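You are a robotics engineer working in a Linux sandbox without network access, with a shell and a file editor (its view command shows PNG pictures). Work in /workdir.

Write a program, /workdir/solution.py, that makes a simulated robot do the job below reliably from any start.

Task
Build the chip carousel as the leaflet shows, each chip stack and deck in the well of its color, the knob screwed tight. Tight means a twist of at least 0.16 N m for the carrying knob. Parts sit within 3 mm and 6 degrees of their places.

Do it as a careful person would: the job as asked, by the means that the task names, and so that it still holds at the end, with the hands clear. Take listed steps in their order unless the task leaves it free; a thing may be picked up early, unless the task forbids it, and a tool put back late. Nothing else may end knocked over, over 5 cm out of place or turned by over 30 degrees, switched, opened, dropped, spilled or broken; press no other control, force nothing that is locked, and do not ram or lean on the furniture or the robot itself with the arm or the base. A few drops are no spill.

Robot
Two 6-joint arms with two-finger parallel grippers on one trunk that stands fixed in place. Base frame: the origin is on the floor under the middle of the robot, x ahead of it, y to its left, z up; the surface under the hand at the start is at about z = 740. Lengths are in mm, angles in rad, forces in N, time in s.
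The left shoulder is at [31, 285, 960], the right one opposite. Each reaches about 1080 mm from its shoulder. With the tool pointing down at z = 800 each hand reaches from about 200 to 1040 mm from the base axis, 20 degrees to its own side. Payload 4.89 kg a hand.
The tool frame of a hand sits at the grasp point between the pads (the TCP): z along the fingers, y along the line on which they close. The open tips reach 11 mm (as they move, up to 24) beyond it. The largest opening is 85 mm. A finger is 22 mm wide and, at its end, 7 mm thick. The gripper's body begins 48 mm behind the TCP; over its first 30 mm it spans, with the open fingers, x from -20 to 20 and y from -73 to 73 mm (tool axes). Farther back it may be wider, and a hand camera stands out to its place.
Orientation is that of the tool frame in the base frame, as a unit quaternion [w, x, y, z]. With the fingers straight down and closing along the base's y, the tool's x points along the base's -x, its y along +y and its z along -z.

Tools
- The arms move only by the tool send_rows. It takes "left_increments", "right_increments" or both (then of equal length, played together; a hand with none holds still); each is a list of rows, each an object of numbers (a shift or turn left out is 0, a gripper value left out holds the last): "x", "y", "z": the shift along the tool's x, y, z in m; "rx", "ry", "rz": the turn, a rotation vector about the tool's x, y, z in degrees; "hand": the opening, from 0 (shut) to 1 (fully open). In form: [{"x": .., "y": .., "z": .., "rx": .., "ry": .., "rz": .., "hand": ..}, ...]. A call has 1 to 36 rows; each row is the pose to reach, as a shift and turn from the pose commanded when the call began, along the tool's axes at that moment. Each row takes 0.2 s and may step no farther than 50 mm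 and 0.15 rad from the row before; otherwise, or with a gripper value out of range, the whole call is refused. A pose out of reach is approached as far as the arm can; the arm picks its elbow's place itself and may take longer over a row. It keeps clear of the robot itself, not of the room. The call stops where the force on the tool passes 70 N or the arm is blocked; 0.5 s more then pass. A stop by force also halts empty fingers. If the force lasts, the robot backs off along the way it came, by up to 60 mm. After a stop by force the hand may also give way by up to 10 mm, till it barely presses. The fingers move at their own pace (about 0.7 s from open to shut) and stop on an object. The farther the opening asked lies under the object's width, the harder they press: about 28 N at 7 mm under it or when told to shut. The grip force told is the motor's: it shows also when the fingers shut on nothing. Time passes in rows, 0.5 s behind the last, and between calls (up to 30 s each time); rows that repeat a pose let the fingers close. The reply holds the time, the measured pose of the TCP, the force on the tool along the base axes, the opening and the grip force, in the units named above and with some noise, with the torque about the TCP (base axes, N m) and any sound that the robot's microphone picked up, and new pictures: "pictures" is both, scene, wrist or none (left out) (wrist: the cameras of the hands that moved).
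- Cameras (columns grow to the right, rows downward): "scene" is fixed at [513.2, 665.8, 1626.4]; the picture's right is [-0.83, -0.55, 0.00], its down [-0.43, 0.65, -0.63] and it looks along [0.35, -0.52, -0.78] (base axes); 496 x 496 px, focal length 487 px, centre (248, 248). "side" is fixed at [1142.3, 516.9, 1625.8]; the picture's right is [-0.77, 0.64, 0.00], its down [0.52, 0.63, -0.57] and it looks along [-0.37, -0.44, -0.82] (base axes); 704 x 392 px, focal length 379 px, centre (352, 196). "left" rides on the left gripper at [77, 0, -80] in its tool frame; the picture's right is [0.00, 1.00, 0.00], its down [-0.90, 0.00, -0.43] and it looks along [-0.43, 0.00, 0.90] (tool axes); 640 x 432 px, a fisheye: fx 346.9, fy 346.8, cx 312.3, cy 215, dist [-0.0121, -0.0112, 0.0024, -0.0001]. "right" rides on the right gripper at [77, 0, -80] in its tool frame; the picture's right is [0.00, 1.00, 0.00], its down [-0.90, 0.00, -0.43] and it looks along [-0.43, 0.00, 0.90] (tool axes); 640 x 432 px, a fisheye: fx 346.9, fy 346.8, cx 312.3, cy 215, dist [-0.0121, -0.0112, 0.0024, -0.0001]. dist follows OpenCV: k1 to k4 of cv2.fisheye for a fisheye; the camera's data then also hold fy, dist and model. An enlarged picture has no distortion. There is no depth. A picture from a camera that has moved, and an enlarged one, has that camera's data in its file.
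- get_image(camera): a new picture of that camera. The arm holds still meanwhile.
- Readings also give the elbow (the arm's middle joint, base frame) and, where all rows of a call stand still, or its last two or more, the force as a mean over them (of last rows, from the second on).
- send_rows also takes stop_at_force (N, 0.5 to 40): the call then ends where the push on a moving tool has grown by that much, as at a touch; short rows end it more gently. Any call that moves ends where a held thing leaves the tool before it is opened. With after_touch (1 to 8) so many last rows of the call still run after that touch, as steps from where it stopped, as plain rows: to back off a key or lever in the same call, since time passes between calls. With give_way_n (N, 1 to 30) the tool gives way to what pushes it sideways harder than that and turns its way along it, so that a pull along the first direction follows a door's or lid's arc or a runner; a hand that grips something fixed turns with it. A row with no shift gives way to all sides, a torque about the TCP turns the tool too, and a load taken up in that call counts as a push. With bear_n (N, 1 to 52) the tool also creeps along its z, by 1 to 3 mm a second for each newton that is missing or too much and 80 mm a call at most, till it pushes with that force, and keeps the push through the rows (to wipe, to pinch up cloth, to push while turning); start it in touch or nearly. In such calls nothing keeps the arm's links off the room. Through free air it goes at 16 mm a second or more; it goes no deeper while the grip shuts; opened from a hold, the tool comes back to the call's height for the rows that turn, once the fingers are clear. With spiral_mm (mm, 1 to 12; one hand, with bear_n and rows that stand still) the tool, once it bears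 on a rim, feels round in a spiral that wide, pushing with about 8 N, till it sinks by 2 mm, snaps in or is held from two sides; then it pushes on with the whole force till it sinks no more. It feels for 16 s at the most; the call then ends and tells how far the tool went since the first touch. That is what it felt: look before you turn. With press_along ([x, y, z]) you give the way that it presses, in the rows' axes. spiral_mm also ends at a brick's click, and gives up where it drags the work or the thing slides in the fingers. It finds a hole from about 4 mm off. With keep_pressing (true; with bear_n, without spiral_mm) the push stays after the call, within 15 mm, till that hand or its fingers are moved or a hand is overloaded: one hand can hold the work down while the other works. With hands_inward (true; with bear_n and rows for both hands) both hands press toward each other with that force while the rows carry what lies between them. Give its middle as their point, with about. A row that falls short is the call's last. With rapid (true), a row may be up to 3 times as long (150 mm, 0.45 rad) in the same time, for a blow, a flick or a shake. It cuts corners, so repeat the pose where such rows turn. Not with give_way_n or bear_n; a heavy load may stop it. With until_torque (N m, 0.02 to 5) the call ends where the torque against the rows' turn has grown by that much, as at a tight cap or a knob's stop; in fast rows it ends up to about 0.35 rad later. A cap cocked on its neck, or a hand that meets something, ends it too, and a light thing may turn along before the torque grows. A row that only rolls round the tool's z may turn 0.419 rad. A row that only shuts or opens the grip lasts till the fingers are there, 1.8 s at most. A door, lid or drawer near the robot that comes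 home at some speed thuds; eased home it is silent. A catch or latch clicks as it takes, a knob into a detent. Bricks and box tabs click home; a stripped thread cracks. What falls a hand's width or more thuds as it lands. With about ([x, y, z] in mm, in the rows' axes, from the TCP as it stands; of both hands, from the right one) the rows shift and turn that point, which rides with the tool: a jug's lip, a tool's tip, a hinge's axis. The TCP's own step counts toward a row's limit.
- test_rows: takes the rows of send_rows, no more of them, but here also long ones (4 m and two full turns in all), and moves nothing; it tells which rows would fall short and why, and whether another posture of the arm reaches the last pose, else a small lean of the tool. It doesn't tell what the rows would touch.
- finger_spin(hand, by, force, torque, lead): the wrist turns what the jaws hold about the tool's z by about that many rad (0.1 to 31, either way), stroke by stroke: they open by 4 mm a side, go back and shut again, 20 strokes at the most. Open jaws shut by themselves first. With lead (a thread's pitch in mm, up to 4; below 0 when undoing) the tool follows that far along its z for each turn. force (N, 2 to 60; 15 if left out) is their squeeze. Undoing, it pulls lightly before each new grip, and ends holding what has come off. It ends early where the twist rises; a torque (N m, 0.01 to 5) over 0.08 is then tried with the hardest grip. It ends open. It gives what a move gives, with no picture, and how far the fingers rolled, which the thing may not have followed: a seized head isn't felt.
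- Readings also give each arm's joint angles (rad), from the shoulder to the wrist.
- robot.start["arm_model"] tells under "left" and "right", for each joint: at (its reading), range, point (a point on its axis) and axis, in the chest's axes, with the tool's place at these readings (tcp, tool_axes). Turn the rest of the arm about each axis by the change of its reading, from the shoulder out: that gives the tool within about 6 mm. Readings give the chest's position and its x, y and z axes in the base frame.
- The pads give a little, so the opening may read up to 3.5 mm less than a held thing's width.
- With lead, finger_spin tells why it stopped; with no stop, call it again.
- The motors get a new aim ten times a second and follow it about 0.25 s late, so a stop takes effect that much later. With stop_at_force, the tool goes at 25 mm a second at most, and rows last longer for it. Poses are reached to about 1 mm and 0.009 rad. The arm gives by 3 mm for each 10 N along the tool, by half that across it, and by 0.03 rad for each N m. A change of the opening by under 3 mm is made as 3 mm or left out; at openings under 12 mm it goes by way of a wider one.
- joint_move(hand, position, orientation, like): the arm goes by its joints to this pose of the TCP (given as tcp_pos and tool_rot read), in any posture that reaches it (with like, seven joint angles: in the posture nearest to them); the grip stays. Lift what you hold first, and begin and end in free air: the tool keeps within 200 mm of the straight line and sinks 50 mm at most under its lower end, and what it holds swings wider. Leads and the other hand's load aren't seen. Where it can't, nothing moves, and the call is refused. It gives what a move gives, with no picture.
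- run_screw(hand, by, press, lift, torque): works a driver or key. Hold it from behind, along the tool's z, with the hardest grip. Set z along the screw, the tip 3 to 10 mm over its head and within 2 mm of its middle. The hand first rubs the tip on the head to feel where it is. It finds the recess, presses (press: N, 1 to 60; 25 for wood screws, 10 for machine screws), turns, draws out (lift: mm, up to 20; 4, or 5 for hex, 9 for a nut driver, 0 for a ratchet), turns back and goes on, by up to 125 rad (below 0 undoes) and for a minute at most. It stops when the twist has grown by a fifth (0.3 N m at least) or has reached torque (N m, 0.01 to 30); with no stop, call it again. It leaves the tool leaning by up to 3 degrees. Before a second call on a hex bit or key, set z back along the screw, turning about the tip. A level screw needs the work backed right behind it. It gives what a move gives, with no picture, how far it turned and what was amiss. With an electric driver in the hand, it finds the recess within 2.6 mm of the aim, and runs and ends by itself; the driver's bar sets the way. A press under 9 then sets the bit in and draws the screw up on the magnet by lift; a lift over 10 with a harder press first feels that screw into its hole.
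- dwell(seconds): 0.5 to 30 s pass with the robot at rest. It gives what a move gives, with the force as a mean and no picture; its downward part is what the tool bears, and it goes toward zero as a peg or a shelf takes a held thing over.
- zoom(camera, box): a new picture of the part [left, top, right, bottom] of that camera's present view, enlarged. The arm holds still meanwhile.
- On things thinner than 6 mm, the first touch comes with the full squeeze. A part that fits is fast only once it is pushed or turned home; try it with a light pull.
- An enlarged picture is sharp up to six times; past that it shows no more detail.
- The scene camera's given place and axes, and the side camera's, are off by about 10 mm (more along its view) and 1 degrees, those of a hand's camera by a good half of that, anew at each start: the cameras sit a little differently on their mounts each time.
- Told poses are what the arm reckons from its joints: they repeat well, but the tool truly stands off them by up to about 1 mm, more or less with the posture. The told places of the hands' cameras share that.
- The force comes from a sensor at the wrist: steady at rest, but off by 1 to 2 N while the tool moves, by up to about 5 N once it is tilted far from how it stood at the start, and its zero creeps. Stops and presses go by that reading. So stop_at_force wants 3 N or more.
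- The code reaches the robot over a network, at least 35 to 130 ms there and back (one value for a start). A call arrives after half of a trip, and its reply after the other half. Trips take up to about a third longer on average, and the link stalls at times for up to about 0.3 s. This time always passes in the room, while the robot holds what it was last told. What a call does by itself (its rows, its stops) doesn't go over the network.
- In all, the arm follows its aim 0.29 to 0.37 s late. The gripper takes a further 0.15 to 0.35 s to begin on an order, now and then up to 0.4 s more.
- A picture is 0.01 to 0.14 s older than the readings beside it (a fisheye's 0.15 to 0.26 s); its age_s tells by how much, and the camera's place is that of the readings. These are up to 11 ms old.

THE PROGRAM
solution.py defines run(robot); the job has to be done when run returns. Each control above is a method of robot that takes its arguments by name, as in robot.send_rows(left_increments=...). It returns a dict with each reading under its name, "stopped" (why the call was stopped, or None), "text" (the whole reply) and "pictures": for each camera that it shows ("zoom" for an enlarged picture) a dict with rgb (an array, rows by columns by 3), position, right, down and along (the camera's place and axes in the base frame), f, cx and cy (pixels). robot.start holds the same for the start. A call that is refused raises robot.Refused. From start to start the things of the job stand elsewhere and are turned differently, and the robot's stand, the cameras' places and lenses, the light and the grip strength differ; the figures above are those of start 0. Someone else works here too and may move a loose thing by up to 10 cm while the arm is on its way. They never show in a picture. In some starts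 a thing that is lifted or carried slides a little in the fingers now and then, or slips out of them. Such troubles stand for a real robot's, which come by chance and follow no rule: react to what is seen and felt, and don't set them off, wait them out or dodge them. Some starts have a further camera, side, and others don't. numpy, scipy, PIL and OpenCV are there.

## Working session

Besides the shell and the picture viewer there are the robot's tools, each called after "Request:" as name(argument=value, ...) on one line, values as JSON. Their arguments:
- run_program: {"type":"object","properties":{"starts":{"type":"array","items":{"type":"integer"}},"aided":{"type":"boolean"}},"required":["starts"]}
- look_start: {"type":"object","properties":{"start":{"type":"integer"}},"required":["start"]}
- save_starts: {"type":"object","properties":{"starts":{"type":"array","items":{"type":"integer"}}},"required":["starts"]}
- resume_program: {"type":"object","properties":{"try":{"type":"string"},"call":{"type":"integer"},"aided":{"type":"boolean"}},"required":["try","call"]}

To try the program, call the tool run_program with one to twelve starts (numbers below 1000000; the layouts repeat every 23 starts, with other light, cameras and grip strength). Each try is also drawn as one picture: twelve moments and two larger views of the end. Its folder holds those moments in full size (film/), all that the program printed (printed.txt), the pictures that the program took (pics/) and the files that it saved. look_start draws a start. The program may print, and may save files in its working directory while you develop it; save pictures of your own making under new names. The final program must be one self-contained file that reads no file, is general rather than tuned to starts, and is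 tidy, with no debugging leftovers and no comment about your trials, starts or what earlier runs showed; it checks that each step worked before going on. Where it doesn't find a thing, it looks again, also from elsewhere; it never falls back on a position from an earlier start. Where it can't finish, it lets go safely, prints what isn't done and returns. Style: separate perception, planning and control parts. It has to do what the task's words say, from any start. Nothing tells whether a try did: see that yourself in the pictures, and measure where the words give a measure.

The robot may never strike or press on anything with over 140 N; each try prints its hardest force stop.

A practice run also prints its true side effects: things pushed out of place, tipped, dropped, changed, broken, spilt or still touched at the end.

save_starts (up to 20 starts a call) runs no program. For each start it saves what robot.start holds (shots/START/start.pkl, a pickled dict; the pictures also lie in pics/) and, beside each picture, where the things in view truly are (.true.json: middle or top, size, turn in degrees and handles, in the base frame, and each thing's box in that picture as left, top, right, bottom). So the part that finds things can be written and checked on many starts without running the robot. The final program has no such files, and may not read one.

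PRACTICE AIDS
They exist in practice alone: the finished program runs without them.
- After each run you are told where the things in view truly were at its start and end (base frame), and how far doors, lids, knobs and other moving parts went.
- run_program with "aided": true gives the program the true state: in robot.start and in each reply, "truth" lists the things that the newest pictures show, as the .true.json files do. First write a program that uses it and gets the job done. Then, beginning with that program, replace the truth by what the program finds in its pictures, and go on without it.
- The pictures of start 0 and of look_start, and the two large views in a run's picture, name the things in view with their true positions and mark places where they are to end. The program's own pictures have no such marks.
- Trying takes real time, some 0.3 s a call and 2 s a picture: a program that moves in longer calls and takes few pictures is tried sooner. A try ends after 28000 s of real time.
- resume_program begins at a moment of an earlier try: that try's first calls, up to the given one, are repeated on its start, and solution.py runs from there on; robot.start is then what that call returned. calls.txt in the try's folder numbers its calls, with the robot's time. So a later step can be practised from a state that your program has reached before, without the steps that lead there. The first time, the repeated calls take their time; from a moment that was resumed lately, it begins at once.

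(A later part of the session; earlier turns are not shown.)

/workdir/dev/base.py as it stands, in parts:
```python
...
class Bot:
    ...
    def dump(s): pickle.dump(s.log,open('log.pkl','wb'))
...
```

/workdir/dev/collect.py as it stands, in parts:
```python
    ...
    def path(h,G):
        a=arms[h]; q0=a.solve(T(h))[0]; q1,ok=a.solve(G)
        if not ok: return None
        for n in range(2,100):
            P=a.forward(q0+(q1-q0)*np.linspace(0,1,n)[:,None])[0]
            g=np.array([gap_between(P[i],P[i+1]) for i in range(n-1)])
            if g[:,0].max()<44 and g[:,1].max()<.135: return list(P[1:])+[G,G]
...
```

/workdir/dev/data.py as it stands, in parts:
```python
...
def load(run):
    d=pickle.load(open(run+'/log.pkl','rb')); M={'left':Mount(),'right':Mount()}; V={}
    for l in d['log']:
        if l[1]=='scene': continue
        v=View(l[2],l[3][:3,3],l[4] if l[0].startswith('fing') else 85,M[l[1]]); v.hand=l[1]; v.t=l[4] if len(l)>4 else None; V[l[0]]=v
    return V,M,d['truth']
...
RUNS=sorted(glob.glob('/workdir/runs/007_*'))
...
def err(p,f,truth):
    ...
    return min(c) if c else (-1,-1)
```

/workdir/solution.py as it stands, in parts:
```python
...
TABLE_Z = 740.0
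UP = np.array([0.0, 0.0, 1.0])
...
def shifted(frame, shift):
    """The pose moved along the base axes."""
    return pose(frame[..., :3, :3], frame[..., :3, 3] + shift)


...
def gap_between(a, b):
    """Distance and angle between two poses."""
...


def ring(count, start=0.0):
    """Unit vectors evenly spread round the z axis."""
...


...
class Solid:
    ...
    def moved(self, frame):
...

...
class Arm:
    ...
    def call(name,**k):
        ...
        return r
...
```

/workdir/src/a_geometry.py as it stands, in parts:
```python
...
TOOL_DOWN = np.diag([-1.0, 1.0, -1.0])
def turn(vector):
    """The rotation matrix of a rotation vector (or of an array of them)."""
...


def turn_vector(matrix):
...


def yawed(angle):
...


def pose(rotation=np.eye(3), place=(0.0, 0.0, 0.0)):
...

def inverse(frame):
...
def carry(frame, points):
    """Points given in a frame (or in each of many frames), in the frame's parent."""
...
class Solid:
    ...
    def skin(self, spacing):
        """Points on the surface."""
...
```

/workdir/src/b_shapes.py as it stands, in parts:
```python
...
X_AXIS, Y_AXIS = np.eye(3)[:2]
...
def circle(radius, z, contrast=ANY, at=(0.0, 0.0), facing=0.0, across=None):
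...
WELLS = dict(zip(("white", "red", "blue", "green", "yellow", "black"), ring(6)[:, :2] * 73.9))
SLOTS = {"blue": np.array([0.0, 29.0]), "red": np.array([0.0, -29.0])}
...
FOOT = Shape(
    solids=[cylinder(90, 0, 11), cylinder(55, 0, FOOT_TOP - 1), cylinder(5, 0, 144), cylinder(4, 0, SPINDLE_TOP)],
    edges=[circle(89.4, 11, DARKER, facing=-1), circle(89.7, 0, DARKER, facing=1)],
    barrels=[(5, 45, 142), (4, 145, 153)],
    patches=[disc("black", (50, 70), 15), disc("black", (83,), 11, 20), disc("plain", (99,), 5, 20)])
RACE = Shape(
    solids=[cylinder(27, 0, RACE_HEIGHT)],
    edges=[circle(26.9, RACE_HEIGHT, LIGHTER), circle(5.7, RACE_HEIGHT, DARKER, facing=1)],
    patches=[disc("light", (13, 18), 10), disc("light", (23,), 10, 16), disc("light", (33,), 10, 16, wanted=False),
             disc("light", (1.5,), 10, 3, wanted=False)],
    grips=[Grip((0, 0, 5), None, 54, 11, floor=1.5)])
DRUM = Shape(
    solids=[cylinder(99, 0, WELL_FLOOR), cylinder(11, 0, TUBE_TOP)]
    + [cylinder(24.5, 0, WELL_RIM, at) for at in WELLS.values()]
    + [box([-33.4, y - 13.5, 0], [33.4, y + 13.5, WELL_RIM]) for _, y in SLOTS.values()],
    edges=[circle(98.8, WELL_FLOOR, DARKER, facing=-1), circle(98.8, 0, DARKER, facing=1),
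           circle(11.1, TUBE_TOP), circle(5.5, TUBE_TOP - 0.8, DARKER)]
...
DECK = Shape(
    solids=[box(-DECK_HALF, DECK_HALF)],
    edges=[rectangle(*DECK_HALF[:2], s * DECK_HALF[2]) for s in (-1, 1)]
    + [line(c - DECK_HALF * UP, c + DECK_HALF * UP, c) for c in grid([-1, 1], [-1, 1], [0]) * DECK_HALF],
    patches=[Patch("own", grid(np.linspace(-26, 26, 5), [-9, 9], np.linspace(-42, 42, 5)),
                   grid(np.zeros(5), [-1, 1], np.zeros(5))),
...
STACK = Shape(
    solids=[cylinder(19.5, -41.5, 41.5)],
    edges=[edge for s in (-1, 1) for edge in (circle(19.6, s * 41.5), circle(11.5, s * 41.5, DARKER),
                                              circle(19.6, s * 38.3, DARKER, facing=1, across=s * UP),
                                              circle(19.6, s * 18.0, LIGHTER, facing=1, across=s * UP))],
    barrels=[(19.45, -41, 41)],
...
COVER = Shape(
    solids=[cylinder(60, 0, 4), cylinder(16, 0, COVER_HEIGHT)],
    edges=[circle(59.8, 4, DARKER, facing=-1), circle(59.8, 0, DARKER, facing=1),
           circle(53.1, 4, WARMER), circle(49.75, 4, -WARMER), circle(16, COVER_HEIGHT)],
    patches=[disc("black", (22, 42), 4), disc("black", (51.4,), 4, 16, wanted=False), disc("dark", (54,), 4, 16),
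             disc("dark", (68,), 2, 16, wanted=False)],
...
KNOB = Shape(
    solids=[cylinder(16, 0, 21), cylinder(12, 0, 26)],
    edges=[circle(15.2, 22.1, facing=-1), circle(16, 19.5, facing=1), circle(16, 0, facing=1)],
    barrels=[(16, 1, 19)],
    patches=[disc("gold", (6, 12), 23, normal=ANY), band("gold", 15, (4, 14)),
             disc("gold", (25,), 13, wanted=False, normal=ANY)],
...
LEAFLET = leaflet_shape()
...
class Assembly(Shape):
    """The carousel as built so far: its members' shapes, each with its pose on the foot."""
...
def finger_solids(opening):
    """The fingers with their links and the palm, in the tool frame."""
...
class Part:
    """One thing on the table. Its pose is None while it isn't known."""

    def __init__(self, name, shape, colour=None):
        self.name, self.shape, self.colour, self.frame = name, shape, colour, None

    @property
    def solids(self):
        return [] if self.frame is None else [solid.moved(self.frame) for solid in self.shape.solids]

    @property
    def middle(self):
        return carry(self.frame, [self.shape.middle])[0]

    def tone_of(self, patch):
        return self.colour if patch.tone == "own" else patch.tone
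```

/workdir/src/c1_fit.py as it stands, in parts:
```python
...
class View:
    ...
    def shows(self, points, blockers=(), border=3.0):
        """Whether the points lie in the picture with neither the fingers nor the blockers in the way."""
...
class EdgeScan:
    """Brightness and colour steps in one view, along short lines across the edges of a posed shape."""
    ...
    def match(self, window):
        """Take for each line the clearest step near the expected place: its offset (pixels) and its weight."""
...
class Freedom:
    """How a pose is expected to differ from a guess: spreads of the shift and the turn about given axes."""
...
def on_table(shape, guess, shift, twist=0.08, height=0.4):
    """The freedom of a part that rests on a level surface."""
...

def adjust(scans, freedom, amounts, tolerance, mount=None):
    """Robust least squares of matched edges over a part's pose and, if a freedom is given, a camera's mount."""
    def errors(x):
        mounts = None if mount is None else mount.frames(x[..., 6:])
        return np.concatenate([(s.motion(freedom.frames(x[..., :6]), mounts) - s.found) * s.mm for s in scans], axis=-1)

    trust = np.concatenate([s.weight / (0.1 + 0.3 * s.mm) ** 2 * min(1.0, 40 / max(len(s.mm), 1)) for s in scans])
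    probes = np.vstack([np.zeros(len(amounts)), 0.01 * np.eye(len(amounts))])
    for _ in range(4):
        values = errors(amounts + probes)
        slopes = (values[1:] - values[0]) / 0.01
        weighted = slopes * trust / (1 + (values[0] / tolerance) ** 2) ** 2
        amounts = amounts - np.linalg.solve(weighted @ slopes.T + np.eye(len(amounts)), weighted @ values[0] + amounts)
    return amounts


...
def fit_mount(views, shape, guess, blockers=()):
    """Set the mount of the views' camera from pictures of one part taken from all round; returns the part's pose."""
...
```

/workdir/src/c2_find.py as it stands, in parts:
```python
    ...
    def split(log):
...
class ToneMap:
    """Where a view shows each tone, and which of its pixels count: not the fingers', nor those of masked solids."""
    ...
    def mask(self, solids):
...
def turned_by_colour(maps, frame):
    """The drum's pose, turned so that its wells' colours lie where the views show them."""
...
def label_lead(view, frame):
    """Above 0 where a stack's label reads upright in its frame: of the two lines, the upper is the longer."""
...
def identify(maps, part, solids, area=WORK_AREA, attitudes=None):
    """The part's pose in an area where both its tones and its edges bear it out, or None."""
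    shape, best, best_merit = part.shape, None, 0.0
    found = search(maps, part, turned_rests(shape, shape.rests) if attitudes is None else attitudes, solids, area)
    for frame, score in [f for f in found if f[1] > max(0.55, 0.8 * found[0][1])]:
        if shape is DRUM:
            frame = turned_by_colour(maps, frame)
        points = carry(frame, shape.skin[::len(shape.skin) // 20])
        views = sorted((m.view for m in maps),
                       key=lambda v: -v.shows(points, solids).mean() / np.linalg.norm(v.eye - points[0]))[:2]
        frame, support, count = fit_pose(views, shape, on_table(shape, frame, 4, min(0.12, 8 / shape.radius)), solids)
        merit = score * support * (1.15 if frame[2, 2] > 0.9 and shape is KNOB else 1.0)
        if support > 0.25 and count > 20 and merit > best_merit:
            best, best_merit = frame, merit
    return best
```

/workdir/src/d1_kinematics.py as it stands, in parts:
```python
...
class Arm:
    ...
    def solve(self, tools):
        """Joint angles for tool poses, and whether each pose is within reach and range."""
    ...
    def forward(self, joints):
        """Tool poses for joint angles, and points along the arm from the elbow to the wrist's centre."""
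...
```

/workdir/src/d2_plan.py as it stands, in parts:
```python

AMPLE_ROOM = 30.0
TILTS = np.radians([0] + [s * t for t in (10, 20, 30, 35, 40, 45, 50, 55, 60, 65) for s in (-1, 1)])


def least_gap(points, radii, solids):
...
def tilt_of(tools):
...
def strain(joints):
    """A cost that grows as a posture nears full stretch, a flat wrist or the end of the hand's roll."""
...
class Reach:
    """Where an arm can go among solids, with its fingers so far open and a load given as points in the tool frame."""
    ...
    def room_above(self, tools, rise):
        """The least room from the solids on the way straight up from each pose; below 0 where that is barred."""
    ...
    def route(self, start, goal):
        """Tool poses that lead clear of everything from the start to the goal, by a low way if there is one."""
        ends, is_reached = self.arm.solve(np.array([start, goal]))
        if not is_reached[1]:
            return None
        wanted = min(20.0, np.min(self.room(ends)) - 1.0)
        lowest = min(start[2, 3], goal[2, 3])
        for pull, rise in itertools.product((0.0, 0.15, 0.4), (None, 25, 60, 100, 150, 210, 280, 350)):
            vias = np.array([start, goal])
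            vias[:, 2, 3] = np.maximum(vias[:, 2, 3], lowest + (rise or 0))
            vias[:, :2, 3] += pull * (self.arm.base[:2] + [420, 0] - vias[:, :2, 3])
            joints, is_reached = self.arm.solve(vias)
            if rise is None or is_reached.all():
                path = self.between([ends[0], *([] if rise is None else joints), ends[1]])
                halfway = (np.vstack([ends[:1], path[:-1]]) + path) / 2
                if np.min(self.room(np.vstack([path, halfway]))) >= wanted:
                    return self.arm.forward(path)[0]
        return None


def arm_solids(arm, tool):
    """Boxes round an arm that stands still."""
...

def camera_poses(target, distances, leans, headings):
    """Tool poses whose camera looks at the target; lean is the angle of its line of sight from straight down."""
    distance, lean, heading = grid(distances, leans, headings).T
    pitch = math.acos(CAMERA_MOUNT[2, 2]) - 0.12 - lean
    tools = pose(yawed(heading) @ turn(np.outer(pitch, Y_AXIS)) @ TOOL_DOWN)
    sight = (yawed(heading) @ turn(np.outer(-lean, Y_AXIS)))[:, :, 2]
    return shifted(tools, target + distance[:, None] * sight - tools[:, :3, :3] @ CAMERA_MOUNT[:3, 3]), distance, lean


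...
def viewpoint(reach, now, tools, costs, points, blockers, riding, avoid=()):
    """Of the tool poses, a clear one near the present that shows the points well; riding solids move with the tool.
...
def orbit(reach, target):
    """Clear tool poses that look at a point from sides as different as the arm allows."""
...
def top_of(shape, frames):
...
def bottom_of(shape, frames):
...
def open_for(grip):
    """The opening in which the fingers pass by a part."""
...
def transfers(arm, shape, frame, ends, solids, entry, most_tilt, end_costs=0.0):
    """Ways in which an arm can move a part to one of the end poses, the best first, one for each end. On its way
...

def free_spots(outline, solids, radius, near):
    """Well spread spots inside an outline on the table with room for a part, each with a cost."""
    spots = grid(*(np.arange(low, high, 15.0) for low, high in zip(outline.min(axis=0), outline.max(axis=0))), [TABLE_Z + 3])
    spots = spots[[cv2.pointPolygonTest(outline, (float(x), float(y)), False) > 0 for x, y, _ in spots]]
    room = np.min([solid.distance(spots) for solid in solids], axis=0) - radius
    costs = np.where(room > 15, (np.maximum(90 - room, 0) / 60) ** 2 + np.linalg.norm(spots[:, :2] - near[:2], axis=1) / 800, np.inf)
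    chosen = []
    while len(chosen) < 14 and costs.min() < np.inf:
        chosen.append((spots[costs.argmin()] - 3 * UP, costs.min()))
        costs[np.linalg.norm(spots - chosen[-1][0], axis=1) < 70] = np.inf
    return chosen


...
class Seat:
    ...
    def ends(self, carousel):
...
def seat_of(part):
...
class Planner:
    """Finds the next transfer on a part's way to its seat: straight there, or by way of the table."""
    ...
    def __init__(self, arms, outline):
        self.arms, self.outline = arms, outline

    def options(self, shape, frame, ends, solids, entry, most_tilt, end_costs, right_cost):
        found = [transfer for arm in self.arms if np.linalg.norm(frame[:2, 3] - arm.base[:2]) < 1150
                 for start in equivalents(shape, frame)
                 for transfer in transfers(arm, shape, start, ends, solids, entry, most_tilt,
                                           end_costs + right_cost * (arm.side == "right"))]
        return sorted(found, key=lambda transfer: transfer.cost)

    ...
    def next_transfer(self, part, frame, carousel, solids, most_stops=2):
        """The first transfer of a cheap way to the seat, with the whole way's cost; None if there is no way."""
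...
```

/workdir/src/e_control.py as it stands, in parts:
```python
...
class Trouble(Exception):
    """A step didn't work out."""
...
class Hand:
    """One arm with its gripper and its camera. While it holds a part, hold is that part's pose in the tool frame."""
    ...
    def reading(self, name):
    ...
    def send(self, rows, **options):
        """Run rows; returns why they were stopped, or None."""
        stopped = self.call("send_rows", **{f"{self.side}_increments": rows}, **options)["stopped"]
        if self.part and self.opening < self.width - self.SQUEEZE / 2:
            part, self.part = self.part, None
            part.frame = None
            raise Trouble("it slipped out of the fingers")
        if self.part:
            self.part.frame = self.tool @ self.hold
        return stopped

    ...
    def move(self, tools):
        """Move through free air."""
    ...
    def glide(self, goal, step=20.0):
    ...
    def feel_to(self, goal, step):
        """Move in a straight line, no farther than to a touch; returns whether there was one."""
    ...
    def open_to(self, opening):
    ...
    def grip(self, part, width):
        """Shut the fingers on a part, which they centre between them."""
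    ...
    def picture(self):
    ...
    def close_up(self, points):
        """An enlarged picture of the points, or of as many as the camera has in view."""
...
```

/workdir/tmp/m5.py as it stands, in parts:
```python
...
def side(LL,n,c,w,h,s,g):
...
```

```bash
cd /workdir && python3 - <<'EOF'
import re
p='src/b_shapes.py'; s=open(p).read()
s=s.replace('''    """One thing on the table. Its pose is None while it isn't known."""

    def __init__(self, name, shape, colour=None):
        self.name, self.shape, self.colour, self.frame = name, shape, colour, None
''','''    """One thing on the table. Its pose is None while it isn't known; last_at then tells where it was last."""

    def __init__(self, name, shape, colour=None):
        self.name, self.shape, self.colour = name, shape, colour
        self.frame = self.last_at = None
        self.is_inspected = False

    def lose(self):
        self.last_at, self.frame, self.is_inspected = self.middle, None, False

    @property
    def outline(self):
        return carry(self.frame, self.shape.skin[::max(1, len(self.shape.skin) // 60)])
''')
s+='''

class Scene:
    """What is known of the things on the table. The loose parts are listed in the leaflet's order."""

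    def __init__(self):
        self.leaflet, self.carousel = Part("leaflet", LEAFLET), Part("carousel", Assembly([(FOOT, pose())]))
        self.loose = [Part("ball race", RACE), Part("drum", DRUM),
                      *(Part(f"{colour} deck", DECK, colour) for colour in SLOTS),
                      *(Part(f"{colour} stack", STACK, colour) for colour in WELLS),
                      Part("cover", COVER), Part("knob", KNOB)]

    @property
    def parts(self):
        return [self.leaflet, self.carousel, *self.loose]

    def solids(self, *but):
        return [solid for part in self.parts if part not in but for solid in part.solids]

    def join(self, part, seat):
        """Make a part a member of the carousel, whose heading is that of the drum once it has one."""
        if part.shape is DRUM:
            heading = math.atan2(part.frame[1, 0], part.frame[0, 0])
            self.carousel.frame = pose(yawed(heading), self.carousel.frame[:3, 3])
        self.loose.remove(part)
        self.carousel.shape = Assembly([*self.carousel.shape.members, (part.shape, seat)])
'''
open(p,'w').write(s)

p='src/e_control.py'; s=open(p).read()
s=s.replace('''            part.frame = None
''','''            part.lose()
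''')
open(p,'w').write(s)

p='src/d2_plan.py'; s=open(p).read()
s=s.replace('''        wanted = min(20.0, np.min(self.room(ends)) - 1.0)
        lowest''','''        room_at_ends = np.minimum(*self.room(ends))
        lowest''')
s=s.replace('''                halfway = (np.vstack([ends[:1], path[:-1]]) + path) / 2
                if np.min(self.room(np.vstack([path, halfway]))) >= wanted:
''','''                probes = np.vstack([path, (np.vstack([ends[:1], path[:-1]]) + path) / 2])
                away = np.linalg.norm(self.arm.forward(probes)[0][:, None, :3, 3] - [start[:3, 3], goal[:3, 3]], axis=-1)
                wanted = np.minimum((room_at_ends - 1.0 + 0.15 * away).min(axis=1), 20.0)
                if (np.minimum(*self.room(probes)) >= wanted).all():
''')
s=s.replace('''        for pull, rise in itertools.product((0.0, 0.15, 0.4), (None, 25, 60, 100, 150, 210, 280, 350)):''','''        for pull, rise in itertools.product((0.0, 0.15, 0.4, 0.7), (None, 25, 60, 100, 150, 210, 280, 350)):''')
s=s.replace('''AMPLE_ROOM = 30.0
''','''AMPLE_ROOM = 30.0
SIDES = {"left": 1, "right": -1}
PARKED = {side: pose(yawed(0.3 * sign) @ TOOL_DOWN, [450, 500 * sign, 1080]) for side, sign in SIDES.items()}
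''')
s=s.replace('''def camera_poses(''','''def survey_poses(side, turns):
    """Tool poses from which a hand sees its half of the table; they differ with the number of earlier surveys."""
    inner, outer = {"left": (150, 450), "right": (0, -250)}[side]
    heading, shift = [(0.0, 0), (0.45, -70), (-0.45, 70)][turns % 3]
    return [pose(yawed(heading) @ turn(-tilt * Y_AXIS) @ TOOL_DOWN, [x, y + shift, 1070])
            for x, y, tilt in ((560, inner, 0), (790, inner, 0.2), (790, outer, 0.2), (560, outer, 0))]


def camera_poses(''')
s=s.replace('''def free_spots(''','''def placement(reach, shape, hold, ends, entry, now):
    """Which of the end poses a hand with this hold on a part does best to take; None if it can take none."""
    tools = ends @ inverse(hold)
    room = reach.room_above(tools, entry + 15 - bottom_of(shape, ends))
    turning = np.linalg.norm(turn_vector(now[:3, :3].T @ tools[:, :3, :3]), axis=1)
    costs = strain(reach.arm.solve(tools)[0]) + tilt_of(tools) ** 2 + np.maximum(1 - room / 4, 0) ** 2 + turning
    return int(np.where(room > 0, costs, np.inf).argmin()) if room.max() > 0 else None


def free_spots(''')
s=s.replace('''                 for transfer in transfers(arm, shape, start, ends, solids, entry, most_tilt,
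''','''                 for transfer in transfers(arm, shape, start, ends, solids + self.parked[arm.side], entry, most_tilt,
''')
s=s.replace('''        self.arms, self.outline = arms, outline
''','''        self.arms, self.outline = arms, outline
        self.parked = {arm.side: arm_solids(other, PARKED[other.side]) for arm, other in zip(arms, arms[::-1])}
''')
open(p,'w').write(s)

p='src/c1_fit.py'; s=open(p).read()
s=s.replace('''def adjust(''','''def in_hand(tool, guess, shift):
    """The freedom of a part between the pads: it may have slid along them and swung about the closing axis."""
    return Freedom(guess, tool, [shift, 0.7, shift, 0.004, 0.025 * shift, 0.004])


def adjust(''')
open(p,'w').write(s)

p='src/c2_find.py'; s=open(p).read()
s=s.replace('''        if shape is DRUM:
            frame = turned_by_colour(maps, frame)
''','''        for seat in [at for member, at in getattr(shape, "members", [(shape, pose())]) if member is DRUM]:
            frame = turned_by_colour(maps, frame @ seat) @ inverse(seat)
''')
s+='''

def identify_all(maps, scene, parts):
    """Set the poses of those of the parts that the views show, the largest first, so that they explain the rest."""
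    for tones in maps:
        tones.mask(scene.leaflet.solids)
    for part in sorted(parts, key=lambda part: (part.shape is LEAFLET and -110) or -part.shape.radius):
        part.frame = identify(maps, part, scene.solids(part))
        for tones in maps if part is scene.leaflet else ():
            tones.mask(part.solids)
'''
open(p,'w').write(s)
EOF
cat > tmp/t14.py <<'EOF'
exec(open('/workdir/dev/data.py').read())
print([(p.name,round(p.shape.radius)) for p in Scene().parts])
for r in RUNS[int(sys.argv[1]):int(sys.argv[2])]:
    V,M,truth=load(r)
    for h in('left','right'):
        t0=time.time(); maps=[ToneMap(V[k]) for k in V if k.startswith('survey'+h)]
        sc=Scene(); identify_all(maps,sc,sc.parts)
        print(r[-2:],h,f'{time.time()-t0:.0f}s','|'.join(f'{p.name[:7]} {err(p,p.frame,truth)[0]:.0f}' if p.frame is not None else '-' for p in sc.parts),flush=True)
EOF
(OMP_NUM_THREADS=1 python3 tmp/t14.py 0 6 > tmp/o1.txt 2>&1 &  OMP_NUM_THREADS=1 python3 tmp/t14.py 6 12 > tmp/o2.txt 2>&1; wait); cat tmp/o1.txt tmp/o2.txt
```

```text
[('leaflet', 272), ('carousel', 119), ('ball race', 27), ('drum', 111), ('blue deck', 55), ('red deck', 55), ('white stack', 46), ('red stack', 46), ('blue stack', 46), ('green stack', 46), ('yellow stack', 46), ('black stack', 46), ('cover', 61), ('knob', 21)]
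24 left 7s leaflet 10|carouse -1|ball ra 5|drum 10|blue de 59|red dec 5|white s 3|red sta 13|blue st 11|green s 15|yellow  7|-|-|knob 5
24 right 7s leaflet 7|carouse -1|ball ra 9|drum 9|blue de 9|red dec 9|white s 8|red sta 9|blue st 10|green s 9|yellow  10|black s 10|cover 8|knob 28
25 left 7s leaflet 10|carouse -1|ball ra 4|drum 3|blue de 16|red dec 50|white s 5|red sta 7|blue st 5|-|yellow  7|black s 5|cover 4|knob 26
25 right 7s leaflet 8|carouse -1|ball ra 10|drum 21|blue de 6|red dec 9|white s 11|red sta 3|blue st 12|green s 4|yellow  8|black s 7|cover 13|knob 13
26 left 7s leaflet 6|carouse -1|ball ra 5|drum 6|blue de 5|red dec 6|white s 4|red sta 5|blue st 5|green s 4|yellow  5|black s 4|cover 5|knob 26
26 right 6s leaflet 6|carouse -1|ball ra 10|drum 12|blue de 6|red dec 5|white s 7|red sta 6|blue st 4|green s 1|yellow  7|black s 4|cover 9|knob 18
27 left 8s leaflet 10|carouse -1|ball ra 9|drum 7|blue de 9|red dec 9|white s 10|red sta 8|blue st 9|green s 10|yellow  11|black s 11|cover 8|knob 12
27 right 7s leaflet 5|carouse -1|ball ra 6|drum 6|blue de 6|red dec 3|white s 4|red sta 5|blue st 6|green s 5|yellow  4|black s 5|cover 7|knob 4
28 left 8s leaflet 6|carouse -1|ball ra 7|drum 5|blue de 9|red dec 19|white s 10|red sta 8|blue st 10|green s 6|yellow  9|black s 9|cover 7|knob 28
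28 right 7s leaflet 4|carouse -1|ball ra 5|drum 10|blue de 3|red dec 6|white s 4|red sta 4|blue st 4|green s 6|yellow  5|black s 5|cover 6|knob 21
29 left 8s leaflet 5|carouse -1|ball ra 5|drum 2|blue de 4|red dec 12|white s 8|red sta 5|blue st 6|green s 4|yellow  5|black s 4|cover 4|knob 27
29 right 7s leaflet 9|carouse -1|ball ra 9|drum 12|blue de 10|red dec 9|white s 10|red sta 9|blue st 11|green s 10|yellow  8|black s 10|cover 12|knob 11
[('leaflet', 272), ('carousel', 119), ('ball race', 27), ('drum', 111), ('blue deck', 55), ('red deck', 55), ('white stack', 46), ('red stack', 46), ('blue stack', 46), ('green stack', 46), ('yellow stack', 46), ('black stack', 46), ('cover', 61), ('knob', 21)]
30 left 9s leaflet 7|carouse -1|ball ra 10|drum 9|blue de 5|red dec 10|white s 11|red sta 9|blue st 10|green s 8|yellow  11|black s 7|cover 9|knob 30
30 right 7s leaflet 3|carouse -1|ball ra 4|drum 3|blue de 7|red dec 4|white s 5|red sta 4|blue st 4|green s 3|yellow  3|black s 4|cover 4|knob 2
31 left 8s leaflet 5|carouse -1|ball ra 4|drum 2|blue de 3|red dec 3|white s 5|red sta 5|blue st 3|green s 12|yellow  3|black s 5|cover 2|knob 4
31 right 8s leaflet 3|carouse -1|ball ra 5|drum 10|blue de 6|red dec 6|white s 5|red sta 4|blue st 5|green s 7|yellow  5|black s 4|cover 8|knob 4
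32 left 7s leaflet 14|carouse -1|ball ra 5|drum 11|blue de 27|red dec 11|white s 8|red sta 22|blue st 15|green s 17|yellow  13|-|-|knob 27
32 right 7s leaflet 0|carouse -1|ball ra 11|drum 13|blue de 6|red dec 6|white s 10|red sta 5|blue st 4|green s 3|yellow  6|black s 5|cover 9|knob 22
38 left 8s leaflet 1|carouse -1|ball ra 3|drum 10|blue de 3|red dec 32|white s 0|red sta 4|blue st 6|green s 1|yellow  3|black s 0|cover 1|knob 27
38 right 7s leaflet 10|carouse -1|ball ra 10|drum 16|blue de 5|red dec 14|white s 6|red sta 7|blue st 6|green s 7|yellow  6|black s 13|cover 13|knob 6
40 left 7s leaflet 7|carouse -1|ball ra 3|drum 8|blue de 13|red dec 3|white s 4|red sta 3|blue st 4|green s 4|yellow  5|black s 4|cover 4|knob 31
40 right 7s leaflet 14|carouse -1|ball ra 8|drum 11|blue de 11|red dec 11|white s 10|red sta 10|blue st 11|green s 14|yellow  10|black s 10|cover 8|knob 14
41 left 8s leaflet 12|carouse -1|ball ra 8|drum 8|blue de 8|red dec 9|white s 7|red sta 8|blue st 10|green s 8|yellow  9|black s 7|cover 7|knob 7
41 right 7s leaflet 9|carouse -1|ball ra 8|drum 7|blue de 8|red dec 8|white s 9|red sta 8|blue st 9|green s 8|yellow  8|black s 8|cover 7|knob 27
```

```bash
cd /workdir && python3 - <<'EOF'
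p='src/c2_find.py'; s=open(p).read()
s=s.replace('''    """Set the poses of those of the parts that the views show, the largest first, so that they explain the rest."""
    for tones in maps:
        tones.mask(scene.leaflet.solids)
    for part in sorted(parts, key=lambda part: (part.shape is LEAFLET and -110) or -part.shape.radius):
''','''    """Set the poses of those of the parts that the views show; the plainest come first and explain the rest."""
    order = [DRUM, scene.carousel.shape, LEAFLET, COVER, DECK, STACK, RACE, KNOB]
    for tones in maps:
        tones.mask(scene.leaflet.solids)
    for part in sorted(parts, key=lambda part: order.index(part.shape)):
''')
open(p,'w').write(s)
EOF
cat > src/f_job.py <<'EOF'


# ======================================================================================================
# The job
# ======================================================================================================

class Job:
    """Looks, plans and acts, part after part, and checks each step before it takes the next."""

    ATTEMPTS, TIGHT, PITCH = 10, 0.25, 1.25

    def __init__(self, robot):
        readings = dict(robot.start)
        self.hands = {side: Hand(robot, side, readings) for side in SIDES}
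        self.scene, self.planner, self.active = Scene(), None, self.hands["right"]

    # ---------------------------------------------------------------------------------------- travelling

    def reach(self, hand, opening=None):
        """The room for a hand and its load, with the other arm where it stands."""
        other = self.hands["left" if hand.side == "right" else "right"]
        solids = self.scene.solids(hand.part) + arm_solids(other.arm, other.tool)
        if opening:
            return Reach(hand.arm, solids, opening)
        if hand.part:
            return Reach(hand.arm, solids, hand.opening, carry(hand.hold, hand.part.shape.skin[::3]))
        return Reach(hand.arm, solids, hand.opening)

    def go(self, hand, goal):
        if gap_between(hand.tool, goal)[0] > 1:
            path = self.reach(hand).route(hand.tool, goal)
            if path is None:
                raise Trouble(f"the {hand.side} arm has no clear way")
            hand.move(path)

    def use(self, hand):
        """Park the other arm."""
        for other in self.hands.values():
            if other is not hand and gap_between(other.tool, PARKED[other.side])[0] > 15:
                self.go(other, PARKED[other.side])
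        self.active = hand

    def go_look(self, points, about, avoid=()):
        """Bring a camera to where it shows the points, which belong to the part about; returns its hand."""
        tools, distance, lean = camera_poses(points.mean(axis=0), [250, 320, 400, 500], [0.15, 0.4, 0.65, 0.9],
                                             np.arange(-np.pi, np.pi, 0.35))
        options = []
        for hand in [self.active] if self.active.part else self.hands.values():
            reach = self.reach(hand) if hand is self.active else Reach(hand.arm, self.scene.solids(), hand.opening)
            riding = finger_solids(hand.opening) + [s.moved(hand.hold) for s in (hand.part.shape.solids if hand.part else ())]
            costs = distance / 250 + (lean - 0.4) ** 2 + 0.8 * (hand is not self.active)
            found = viewpoint(reach, hand.tool, tools, costs, points, self.scene.solids(about, hand.part), riding, avoid)
            options += [(*found, hand)] if found else []
        if not options:
            raise Trouble("there is no place from which to see it")
        tool, _, hand = min(options, key=lambda option: option[1])
        self.use(hand)
        self.go(hand, tool)
        return hand

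    # ---------------------------------------------------------------------------------------- looking

    def survey(self, hand, turns):
        self.use(hand)
        views = []
        for tool in survey_poses(hand.side, turns):
            self.go(hand, tool)
            views.append(hand.picture())
        return views

    def calibrate(self, hand, views):
        """Find out how a hand's camera sits, by circling a part that its survey shows; returns whether it did."""
        for part in self.scene.parts:
            part.frame = None
        identify_all([ToneMap(view) for view in views], self.scene, self.scene.parts)
        handy = hand.arm.base + [560, -150 * SIDES[hand.side], -200]
        targets = [part for part in self.scene.loose if part.frame is not None and part.shape in (DRUM, STACK)]
        for part in sorted(targets, key=lambda p: np.linalg.norm(p.middle - handy) - 150 * (p.shape is DRUM))[:3]:
            close_ups, blockers = [], self.scene.solids(part)
            for tool in orbit(self.reach(hand), part.middle):
                self.go(hand, tool)
                close_ups.append(hand.close_up(part.middle + 1.25 * (part.outline - part.middle)))
            if close_ups:
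                frame = fit_mount(close_ups, part.shape, part.frame, blockers)
                supports = [fit_pose([view], part.shape, on_table(part.shape, frame, 0.3, 0.003, 0.2), blockers)[1]
                            for view in close_ups]
                if np.sort(supports)[1] > 0.5:
                    return True
                hand.mount.frame = CAMERA_MOUNT
        return False

    def take_stock(self):
        """Calibrate the cameras and find every part."""
        views = []
        for hand in (self.hands["right"], self.hands["left"]):
            for turns in range(3):
                own = self.survey(hand, turns)
                if self.calibrate(hand, own):
                    break
            views += own
        for part in self.scene.parts:
            part.frame = None
        identify_all([ToneMap(view) for view in views], self.scene, self.scene.parts)
        for part in self.scene.parts:
            self.find(part)
        centres = np.float32([part.middle[:2] for part in [self.scene.carousel, *self.scene.loose]])
        self.planner = Planner([hand.arm for hand in self.hands.values()], cv2.convexHull(centres)[:, 0])

    def find(self, part):
        """Look for a part whose pose isn't known: round where it was last, from several sides, then everywhere."""
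        maps, tried = [], []
        for turns in range(3 if part.last_at is not None else 0):
            if part.frame is not None:
                return
            around = part.last_at * [1, 1, 0] + ring(12) * 90 + (TABLE_Z + 20) * UP
            hand = self.go_look(around, part, tried)
            tried.append(hand.tool)
            maps.append(ToneMap(hand.picture(), self.scene.leaflet.solids))
            part.frame = identify(maps, part, self.scene.solids(part, hand.part), part.last_at[:2] + [[-170], [170]])
        for turns in range(3):
            if part.frame is not None:
                return
            hands = sorted(self.hands.values(), key=lambda hand: hand is not self.active)
            maps = [ToneMap(view) for hand in hands for view in self.survey(hand, turns + 1)]
            identify_all(maps, self.scene, [part])
        if part.frame is None:
            raise Trouble(f"the {part.name} isn't to be seen")

    def measure(self, hand, part, shift=4.0):
        """Refine a resting part's pose from where the hand is; returns the picture, or None if too little shows."""
        view = hand.close_up(part.outline)
        twist = 0.12 if part is self.scene.carousel else 0.02 * shift
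        frame, support, count = fit_pose([view], part.shape, on_table(part.shape, part.frame, shift, twist, 0.8),
                                         self.scene.solids(part))
        if count < 30:
            return None
        if support < 0.4:
            part.lose()
            raise Trouble(f"the {part.name} isn't where it was")
        part.frame = frame
        return view

    def inspect(self, part):
        """Measure a part from close by. A stack's pose is turned over if need be, so that its label reads upright."""
        self.find(part)
        tried = []
        for _ in range(3):
            hand = self.go_look(part.outline, part, tried)
            view = self.measure(hand, part, 6.0)
            lead = label_lead(view, part.frame) if view and part.shape is STACK else 1.0
            if view and abs(lead) > 0.1:
                part.frame = part.frame @ pose(OVERTURNED if lead < 0 else np.eye(3))
                break
            tried.append(hand.tool)
        part.is_inspected = True

    def measure_hold(self, hand):
        """Refine how the held part lies between the fingers."""
        part = hand.part
        view = hand.close_up(part.outline)
        fits = []
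        for shift in (1.5, 5.0, 12.0):
            fits.append(fit_pose([view], part.shape, in_hand(view.tool, view.tool @ hand.hold, shift)))
            if fits[-1][1] > 0.7:
                break
        frame, support, _ = max(fits, key=lambda fit: fit[1])
        if support > 0.35:
            hand.hold = inverse(view.tool) @ frame
            part.frame = hand.tool @ hand.hold

    # ---------------------------------------------------------------------------------------- handling

    def pick(self, hand, part, transfer):
        """Come down over a part, correcting by what the camera shows, grip it and lift it."""
        part.frame, grasp = transfer.start, inverse(transfer.start) @ transfer.pick
        self.use(hand)
        hand.open_to(open_for(transfer.grip))
        self.go(hand, shifted(transfer.pick, transfer.pick_rise * UP))
        self.measure(hand, part)
        hand.glide(shifted(part.frame @ grasp, transfer.pick_rise * UP))
        if hand.feel_to(shifted(part.frame @ grasp, 2 * UP), 4.0):
            raise Trouble("the fingers met something on their way down")
        self.measure(hand, part, 2.0)
        hand.feel_to(part.frame @ grasp, 2.0)
        hand.grip(part, transfer.grip.width)
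        hand.glide(shifted(hand.tool, transfer.pick_rise * UP), 12.0)

    def aim(self, hand, ends, entry):
        """Which of the end poses the hand can bring its part to, as it holds it now."""
        reach = self.reach(hand, min(hand.width + 14, FULL_OPENING))
        choice = placement(reach, hand.part.shape, hand.hold, ends, entry, hand.tool)
        if choice is None:
            raise Trouble("the hand has no room to set it down as it holds it")
        return choice

    def over(self, hand, end, height):
        """The tool's pose with the held part straight over an end pose, its bottom at a height."""
        return shifted(end @ inverse(hand.hold), (height - bottom_of(hand.part.shape, end)) * UP)

    def let_go(self, hand):
        part, top = hand.part, top_of(hand.part.shape, hand.part.frame)
        hand.open_to(min(hand.width + 14, FULL_OPENING))
        hand.glide(shifted(hand.tool, max(top + 55 - hand.tool[2, 3], 50) * UP), 12.0)
        return part

    def set_down(self, hand, end):
        """Stand or lay the held part on the table."""
        self.go(hand, self.over(hand, end, TABLE_Z + 35))
        self.measure_hold(hand)
        hand.glide(self.over(hand, end, TABLE_Z + 35))
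        if hand.feel_to(self.over(hand, end, TABLE_Z + 5), 4.0):
            raise Trouble("something lies in the way on the table")
        hand.feel_to(self.over(hand, end, TABLE_Z - 4), 0.8)
        self.let_go(hand).frame = end

    def set_in(self, hand, end):
        """Bring the held part over its seat, line it up by sight and lower it home by touch."""
        part, carousel, seat = hand.part, self.scene.carousel, seat_of(hand.part)
        self.go(hand, self.over(hand, end, TABLE_Z + SPINDLE_TOP + 25))
        self.measure_hold(hand)
        if not self.measure(hand, carousel):
            self.go_look(carousel.outline, carousel)
            self.measure(hand, carousel)
        choice = self.aim(hand, seat.ends(carousel.frame), TABLE_Z + SPINDLE_TOP)
        self.go(hand, self.over(hand, seat.ends(carousel.frame)[choice], TABLE_Z + SPINDLE_TOP + 25))
        entry = TABLE_Z + seat.entry
        if hand.feel_to(self.over(hand, seat.ends(carousel.frame)[choice], entry + 8), 5.0):
            raise Trouble("it met something above its seat")
        self.measure_hold(hand)
        self.measure(hand, carousel, 1.5)
        end = seat.ends(carousel.frame)[choice]
        floor = bottom_of(part.shape, end)
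        hand.glide(self.over(hand, end, entry + 6))
        for height, step in ((entry - 8, 1.0), (floor + 5, 4.0), (floor - 3, 0.8)):
            if hand.feel_to(self.over(hand, end, height), step):
                break
        short = bottom_of(part.shape, part.frame) - floor
        if part.shape is KNOB:
            return self.screw(hand)
        if short > 3:
            raise Trouble(f"it stuck {short:.0f} mm above its seat")
        self.let_go(hand)
        part.frame = end
        self.scene.join(part, seat.frame)

    def screw(self, hand):
        part = hand.part
        for _ in range(4):
            reply = hand.call("finger_spin", hand=hand.side, by=31, torque=self.TIGHT, lead=self.PITCH)
            if "no stop" not in reply["text"]:
                break
        self.let_go(hand)
        self.scene.join(part, seat_of(part).frame)

    def back_off(self):
        """After a trouble, go straight up; a part that is still held is set down on the table."""
        hand = self.active
        hand.glide(shifted(hand.tool, 60 * UP), 8.0)
        if hand.part:
            raise Trouble("still holding")

    def install(self, part):
        """Take a part to its seat, by way of the table where the grip has to change; returns whether it's there."""
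        for _ in range(self.ATTEMPTS):
            try:
                self.find(self.scene.carousel)
                self.find(part)
                if part.shape is STACK and not part.is_inspected:
                    self.inspect(part)
                transfer = self.planner.next_transfer(part, part.frame, self.scene.carousel.frame, self.scene.solids(part))
                if transfer is None:
                    return False
                hand = self.hands[transfer.side]
                self.pick(hand, part, transfer)
                if transfer.is_final:
                    self.set_in(hand, transfer.end)
                    return True
                self.set_down(hand, transfer.end)
            except Trouble as trouble:
                print(f"{part.name}: {trouble}")
                self.back_off()
        return False

    def build(self):
        self.take_stock()
        while self.scene.loose:
            step = [part for part in self.scene.loose if part.shape is self.scene.loose[0].shape]
            if not any(self.install(part) for part in step):
                raise Trouble(f"found no way to set in the {step[0].name}")


def run(robot):
    job = Job(robot)
    try:
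        job.build()
    except (Trouble, robot.Refused) as trouble:
        print(f"Stopped: {trouble}")
    job.use(None)
    left = [part.name for part in job.scene.loose]
    print("Not done: " + ", ".join(left) if left else "The carousel is built and its knob is tight.")
EOF
cat > dev/trace.py <<'EOF'


# ---- dev trace (not part of the final program)
import time as _time, pickle as _pickle, sys as _sys, traceback as _tb
np.set_printoptions(precision=1, suppress=True, linewidth=200)
_log = open('trace.txt', 'w'); _S = dict(n=0, pic=0, truth=[], job=None)
def _p(*a): print(*a, file=_log, flush=True)
_NAMES = {id(v): k for k, v in dict(FOOT=FOOT, RACE=RACE, DRUM=DRUM, DECK=DECK, STACK=STACK, COVER=COVER, KNOB=KNOB, LEAF=LEAFLET).items()}
_call = Hand.call
def _traced_call(self, name, **k):
    try: r = _call(self, name, **k)
    except Exception as e:
        _p('REFUSED', name, e); raise
    _S['n'] += 1
    if 'truth' in r and r.get('pictures'): _S['truth'] = r['truth']
    if name not in ('zoom', 'get_image'):
        rows = k.get(self.side + '_increments', [])
        o = {a: b for a, b in k.items() if 'increments' not in a}
        _p(f"  {_S['n']} t{r.get('time')} {self.side[0]} {name[:6]} n{len(rows)} {o or ''} at{self.tool[:3,3]} w{self.opening:.1f} F{self.reading('wrist_force')} T{self.reading('wrist_torque')*100}", r['stopped'] or '')
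        if name != 'send_rows' or 'spiral_mm' in k or 'until_torque' in k or 'sound' in r['text'] or 'heard' in r['text']:
            _p('    TEXT', ' | '.join(l for l in r['text'].split('\n') if not l.startswith(('left_', 'right_', 'chest', 'time'))))
    return r
Hand.call = _traced_call
_fit = fit_pose
_TN = dict(FOOT='carousel foot', RACE='ball race', DRUM='chip drum', DECK='card deck', STACK='chip stack', COVER='deck cover', KNOB='carrying knob')
def fit_pose(views, shape, freedom, blockers=(), past_fingers=False):
    f, s, c = _fit(views, shape, freedom, blockers, past_fingers)
    who = _sys._getframe(1).f_code.co_name
    if who in ('identify', 'fit_mount', '<listcomp>', 'calibrate'): return f, s, c
    v = views[0]; name = _NAMES.get(id(shape), 'ASM'); _S['pic'] += 1
    mid = carry(f, [shape.middle])[0]; d = mid - carry(freedom.guess, [shape.middle])[0]
    tr = ''
    cand = [t for t in _S['truth'] or [] if t['name'] == _TN.get(name, 'carousel foot')]
    if cand:
        t = min(cand, key=lambda t: np.linalg.norm(t['centre'] - mid)); tr = f"ERR{mid - t['centre']} tilt{t.get('tilt')}/{np.degrees(np.arccos(np.clip(f[2,2],-1,1))):.1f}"
    _p(f"  FIT#{_S['pic']} {who} {name} s{s:.2f} c{c} at{mid} d{d} r{np.degrees(turn_vector(f[:3,:3] @ freedom.guess[:3,:3].T))} {tr}")
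    im = np.ascontiguousarray((255 * (v.rgb[:, :, ::-1] / 255.) ** .7).astype(np.uint8))
    sc = EdgeScan(v, shape, f, 1.5, blockers, past_fingers)
    if len(sc.points):
        sc.match(.4); ok = (np.abs(sc.found) < .7 + .35 / sc.mm) & (sc.weight > .3)
        for u, o in zip(sc.pixels, ok):
            if np.abs(u).max() < 5000: cv2.circle(im, (int(round(u[0] * 16)), int(round(u[1] * 16))), 22, (0, 255, 0) if o else (0, 0, 255), -1, cv2.LINE_AA, 4)
    cv2.putText(im, f"#{_S['pic']} {name} {s:.2f}", (5, 25), 0, .8, (0, 255, 255), 2)
    cv2.imwrite(f"fit{_S['pic']:03d}.jpg", im)
    _S.setdefault('fits', []).append(dict(n=_S['pic'], who=who, name=name, jpg=cv2.imencode('.jpg', v.rgb, [1, 96])[1], tool=v.tool, mount=v.mount.frame, opening=v.opening, focus=v.focus, centre=v.centre, bend=v.bend,
        guess=freedom.guess, axes=freedom.axes, spread=freedom.spread, frame=f, support=s, members=[(_NAMES[id(m)], at) for m, at in getattr(shape, 'members', [])], blockers=[(b.frame, b.half, b.is_round) for b in blockers], truth=_S['truth']))
    return f, s, c
def _wrap(cls, name, show=None):
    fn = getattr(cls, name)
    def w(self, *a, **k):
        t0 = _time.process_time()
        quiet = name == 'next_transfer' and _sys._getframe(1).f_code.co_name == 'next_transfer'
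        if not quiet: _p(name.upper(), *[getattr(x, 'name', getattr(x, 'side', '')) for x in a])
        try: r = fn(self, *a, **k)
        except Trouble as e:
            _p('!!', name, e); raise
        if show and not quiet: _p('   ->', show(self, r), f'{_time.process_time() - t0:.1f}s')
        return r
    setattr(cls, name, w)
for _n in ('pick', 'set_down', 'set_in', 'install', 'inspect', 'back_off', 'screw'): _wrap(Job, _n)
_wrap(Job, 'calibrate', lambda j, r: (r, [np.r_[(inverse(CAMERA_MOUNT) @ h.mount.frame)[:3, 3], 1000 * turn_vector((inverse(CAMERA_MOUNT) @ h.mount.frame)[:3, :3])] for h in j.hands.values()]))
_wrap(Job, 'take_stock', lambda j, r: ' '.join(f'{p.name}{p.middle}{p.frame[2,2]:.0f}' for p in j.scene.parts if p.frame is not None))
_wrap(Planner, 'next_transfer', lambda j, t: t and f'{t.side} final={t.is_final} cost{t.cost:.1f} w{t.grip.width} g{t.grip.point} tilt{np.degrees(tilt_of(t.pick)):.0f}/{np.degrees(tilt_of(t.end @ inverse(t.start) @ t.pick)):.0f} to{t.end[:3,3]}')
_run = run
def run(robot):
    try: _run(robot)
    except Exception:
        print(_tb.format_exc()[-900:])
    _pickle.dump(_S.get('fits', []), open('fits.pkl', 'wb'))
    print('calls', _S['n'], 'cpu', round(_time.process_time()))
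EOF
cat > dev/build.sh <<'EOF'
#!/bin/bash
cd /workdir; cat src/*.py > solution.py; [ "$1" = final ] || cat dev/trace.py >> solution.py; python3 -m py_compile solution.py && wc -l solution.py
EOF
chmod +x dev/build.sh; dev/build.sh
```

```text
1732 solution.py
```

Request:
run_program(starts=[0,24], aided=true)

```text
start 0: the program ran to its end; ended at 147 s after 63 calls; force stops 0; side effects: cc race is still touched; picture: runs/008_start0/film.png
truly, at the start (base frame, mm): carousel foot middle [805.0, 100.0, 818.0], turned -90.0 degrees; ball race middle [591.0, 155.0, 745.0], turned 1.0 degrees; chip stack middle [602.0, -98.0, 760.0], turned 26.0 degrees; chip stack middle [633.0, 2.0, 760.0], turned 173.0 degrees; chip stack middle [726.0, -221.0, 760.0], turned -70.0 degrees; chip stack middle [668.0, 127.0, 760.0], turned -154.0 degrees; chip stack middle [749.0, -97.0, 760.0], turned 146.0 degrees; chip stack middle [930.0, -158.0, 760.0], turned -159.0 degrees; card deck middle [912.0, -56.0, 785.0], turned 61.0 degrees; card deck middle [932.0, -282.0, 785.0], turned -145.0 degrees; chip drum middle [709.0, 412.0, 790.0], turned 149.0 degrees; deck cover middle [936.0, 280.0, 748.0], turned -77.0 degrees; carrying knob middle [954.0, 123.0, 753.0], turned -128.0 degrees
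truly, at the end (base frame, mm): carousel foot middle [805.0, 100.0, 818.0], turned -90.0 degrees; ball race middle [444.0, 499.0, 1061.0], turned 37.0 degrees; chip stack middle [602.0, -98.0, 760.0], turned 26.0 degrees; chip stack middle [633.0, 2.0, 760.0], turned 173.0 degrees; chip stack middle [726.0, -221.0, 760.0], turned -70.0 degrees; chip stack middle [668.0, 127.0, 760.0], turned -154.0 degrees; chip stack middle [749.0, -97.0, 760.0], turned 146.0 degrees; chip stack middle [930.0, -158.0, 760.0], turned -159.0 degrees; card deck middle [912.0, -56.0, 785.0], turned 61.0 degrees; card deck middle [932.0, -282.0, 785.0], turned -145.0 degrees; chip drum middle [709.0, 412.0, 790.0], turned 149.0 degrees; deck cover middle [936.0, 280.0, 748.0], turned -77.0 degrees; carrying knob middle [954.0, 123.0, 753.0], turned -128.0 degrees
ball race: it stuck 136 mm above its seat
Stopped: still holding
Not done: ball race, drum, blue deck, red deck, white stack, red stack, blue stack, green stack, yellow stack, black stack, cover, knob
calls 63 cpu 34

start 24: the program ran to its end; ended at 137 s after 57 calls; force stops 0; side effects: cc race is still touched; picture: runs/008_start24/film.png
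truly, at the start (base frame, mm): carousel foot middle [705.0, 50.0, 818.0], turned -90.0 degrees; ball race middle [587.0, 228.0, 745.0], turned 169.0 degrees; chip stack middle [512.0, 30.0, 760.0], turned -14.0 degrees; chip stack middle [866.0, 51.0, 760.0], turned 169.0 degrees; chip stack middle [840.0, -277.0, 760.0], turned 117.0 degrees; chip stack middle [870.0, -117.0, 760.0], turned 44.0 degrees; chip stack middle [650.0, -184.0, 760.0], turned -9.0 degrees; chip stack middle [531.0, -215.0, 760.0], turned -127.0 degrees; card deck middle [580.0, -108.0, 785.0], turned -3.0 degrees; card deck middle [681.0, -273.0, 785.0], turned 52.0 degrees; chip drum middle [665.0, 436.0, 790.0], turned 35.0 degrees; deck cover middle [838.0, 218.0, 748.0], turned -94.0 degrees; carrying knob middle [671.0, 193.0, 753.0], turned 170.0 degrees
truly, at the end (base frame, mm): carousel foot middle [705.0, 50.0, 818.0], turned -90.0 degrees; ball race middle [444.0, 498.0, 1061.0], turned -177.0 degrees; chip stack middle [512.0, 30.0, 760.0], turned -14.0 degrees; chip stack middle [866.0, 51.0, 760.0], turned 169.0 degrees; chip stack middle [840.0, -277.0, 760.0], turned 117.0 degrees; chip stack middle [870.0, -117.0, 760.0], turned 44.0 degrees; chip stack middle [650.0, -184.0, 760.0], turned -9.0 degrees; chip stack middle [531.0, -215.0, 760.0], turned -127.0 degrees; card deck middle [580.0, -108.0, 785.0], turned -3.0 degrees; card deck middle [681.0, -273.0, 785.0], turned 52.0 degrees; chip drum middle [665.0, 436.0, 790.0], turned 35.0 degrees; deck cover middle [838.0, 218.0, 748.0], turned -94.0 degrees; carrying knob middle [671.0, 193.0, 753.0], turned 170.0 degrees
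ball race: the hand has no room to set it down as it holds it
Stopped: still holding
Not done: ball race, drum, blue deck, red deck, white stack, red stack, blue stack, green stack, yellow stack, black stack, cover, knob
calls 57 cpu 32
```

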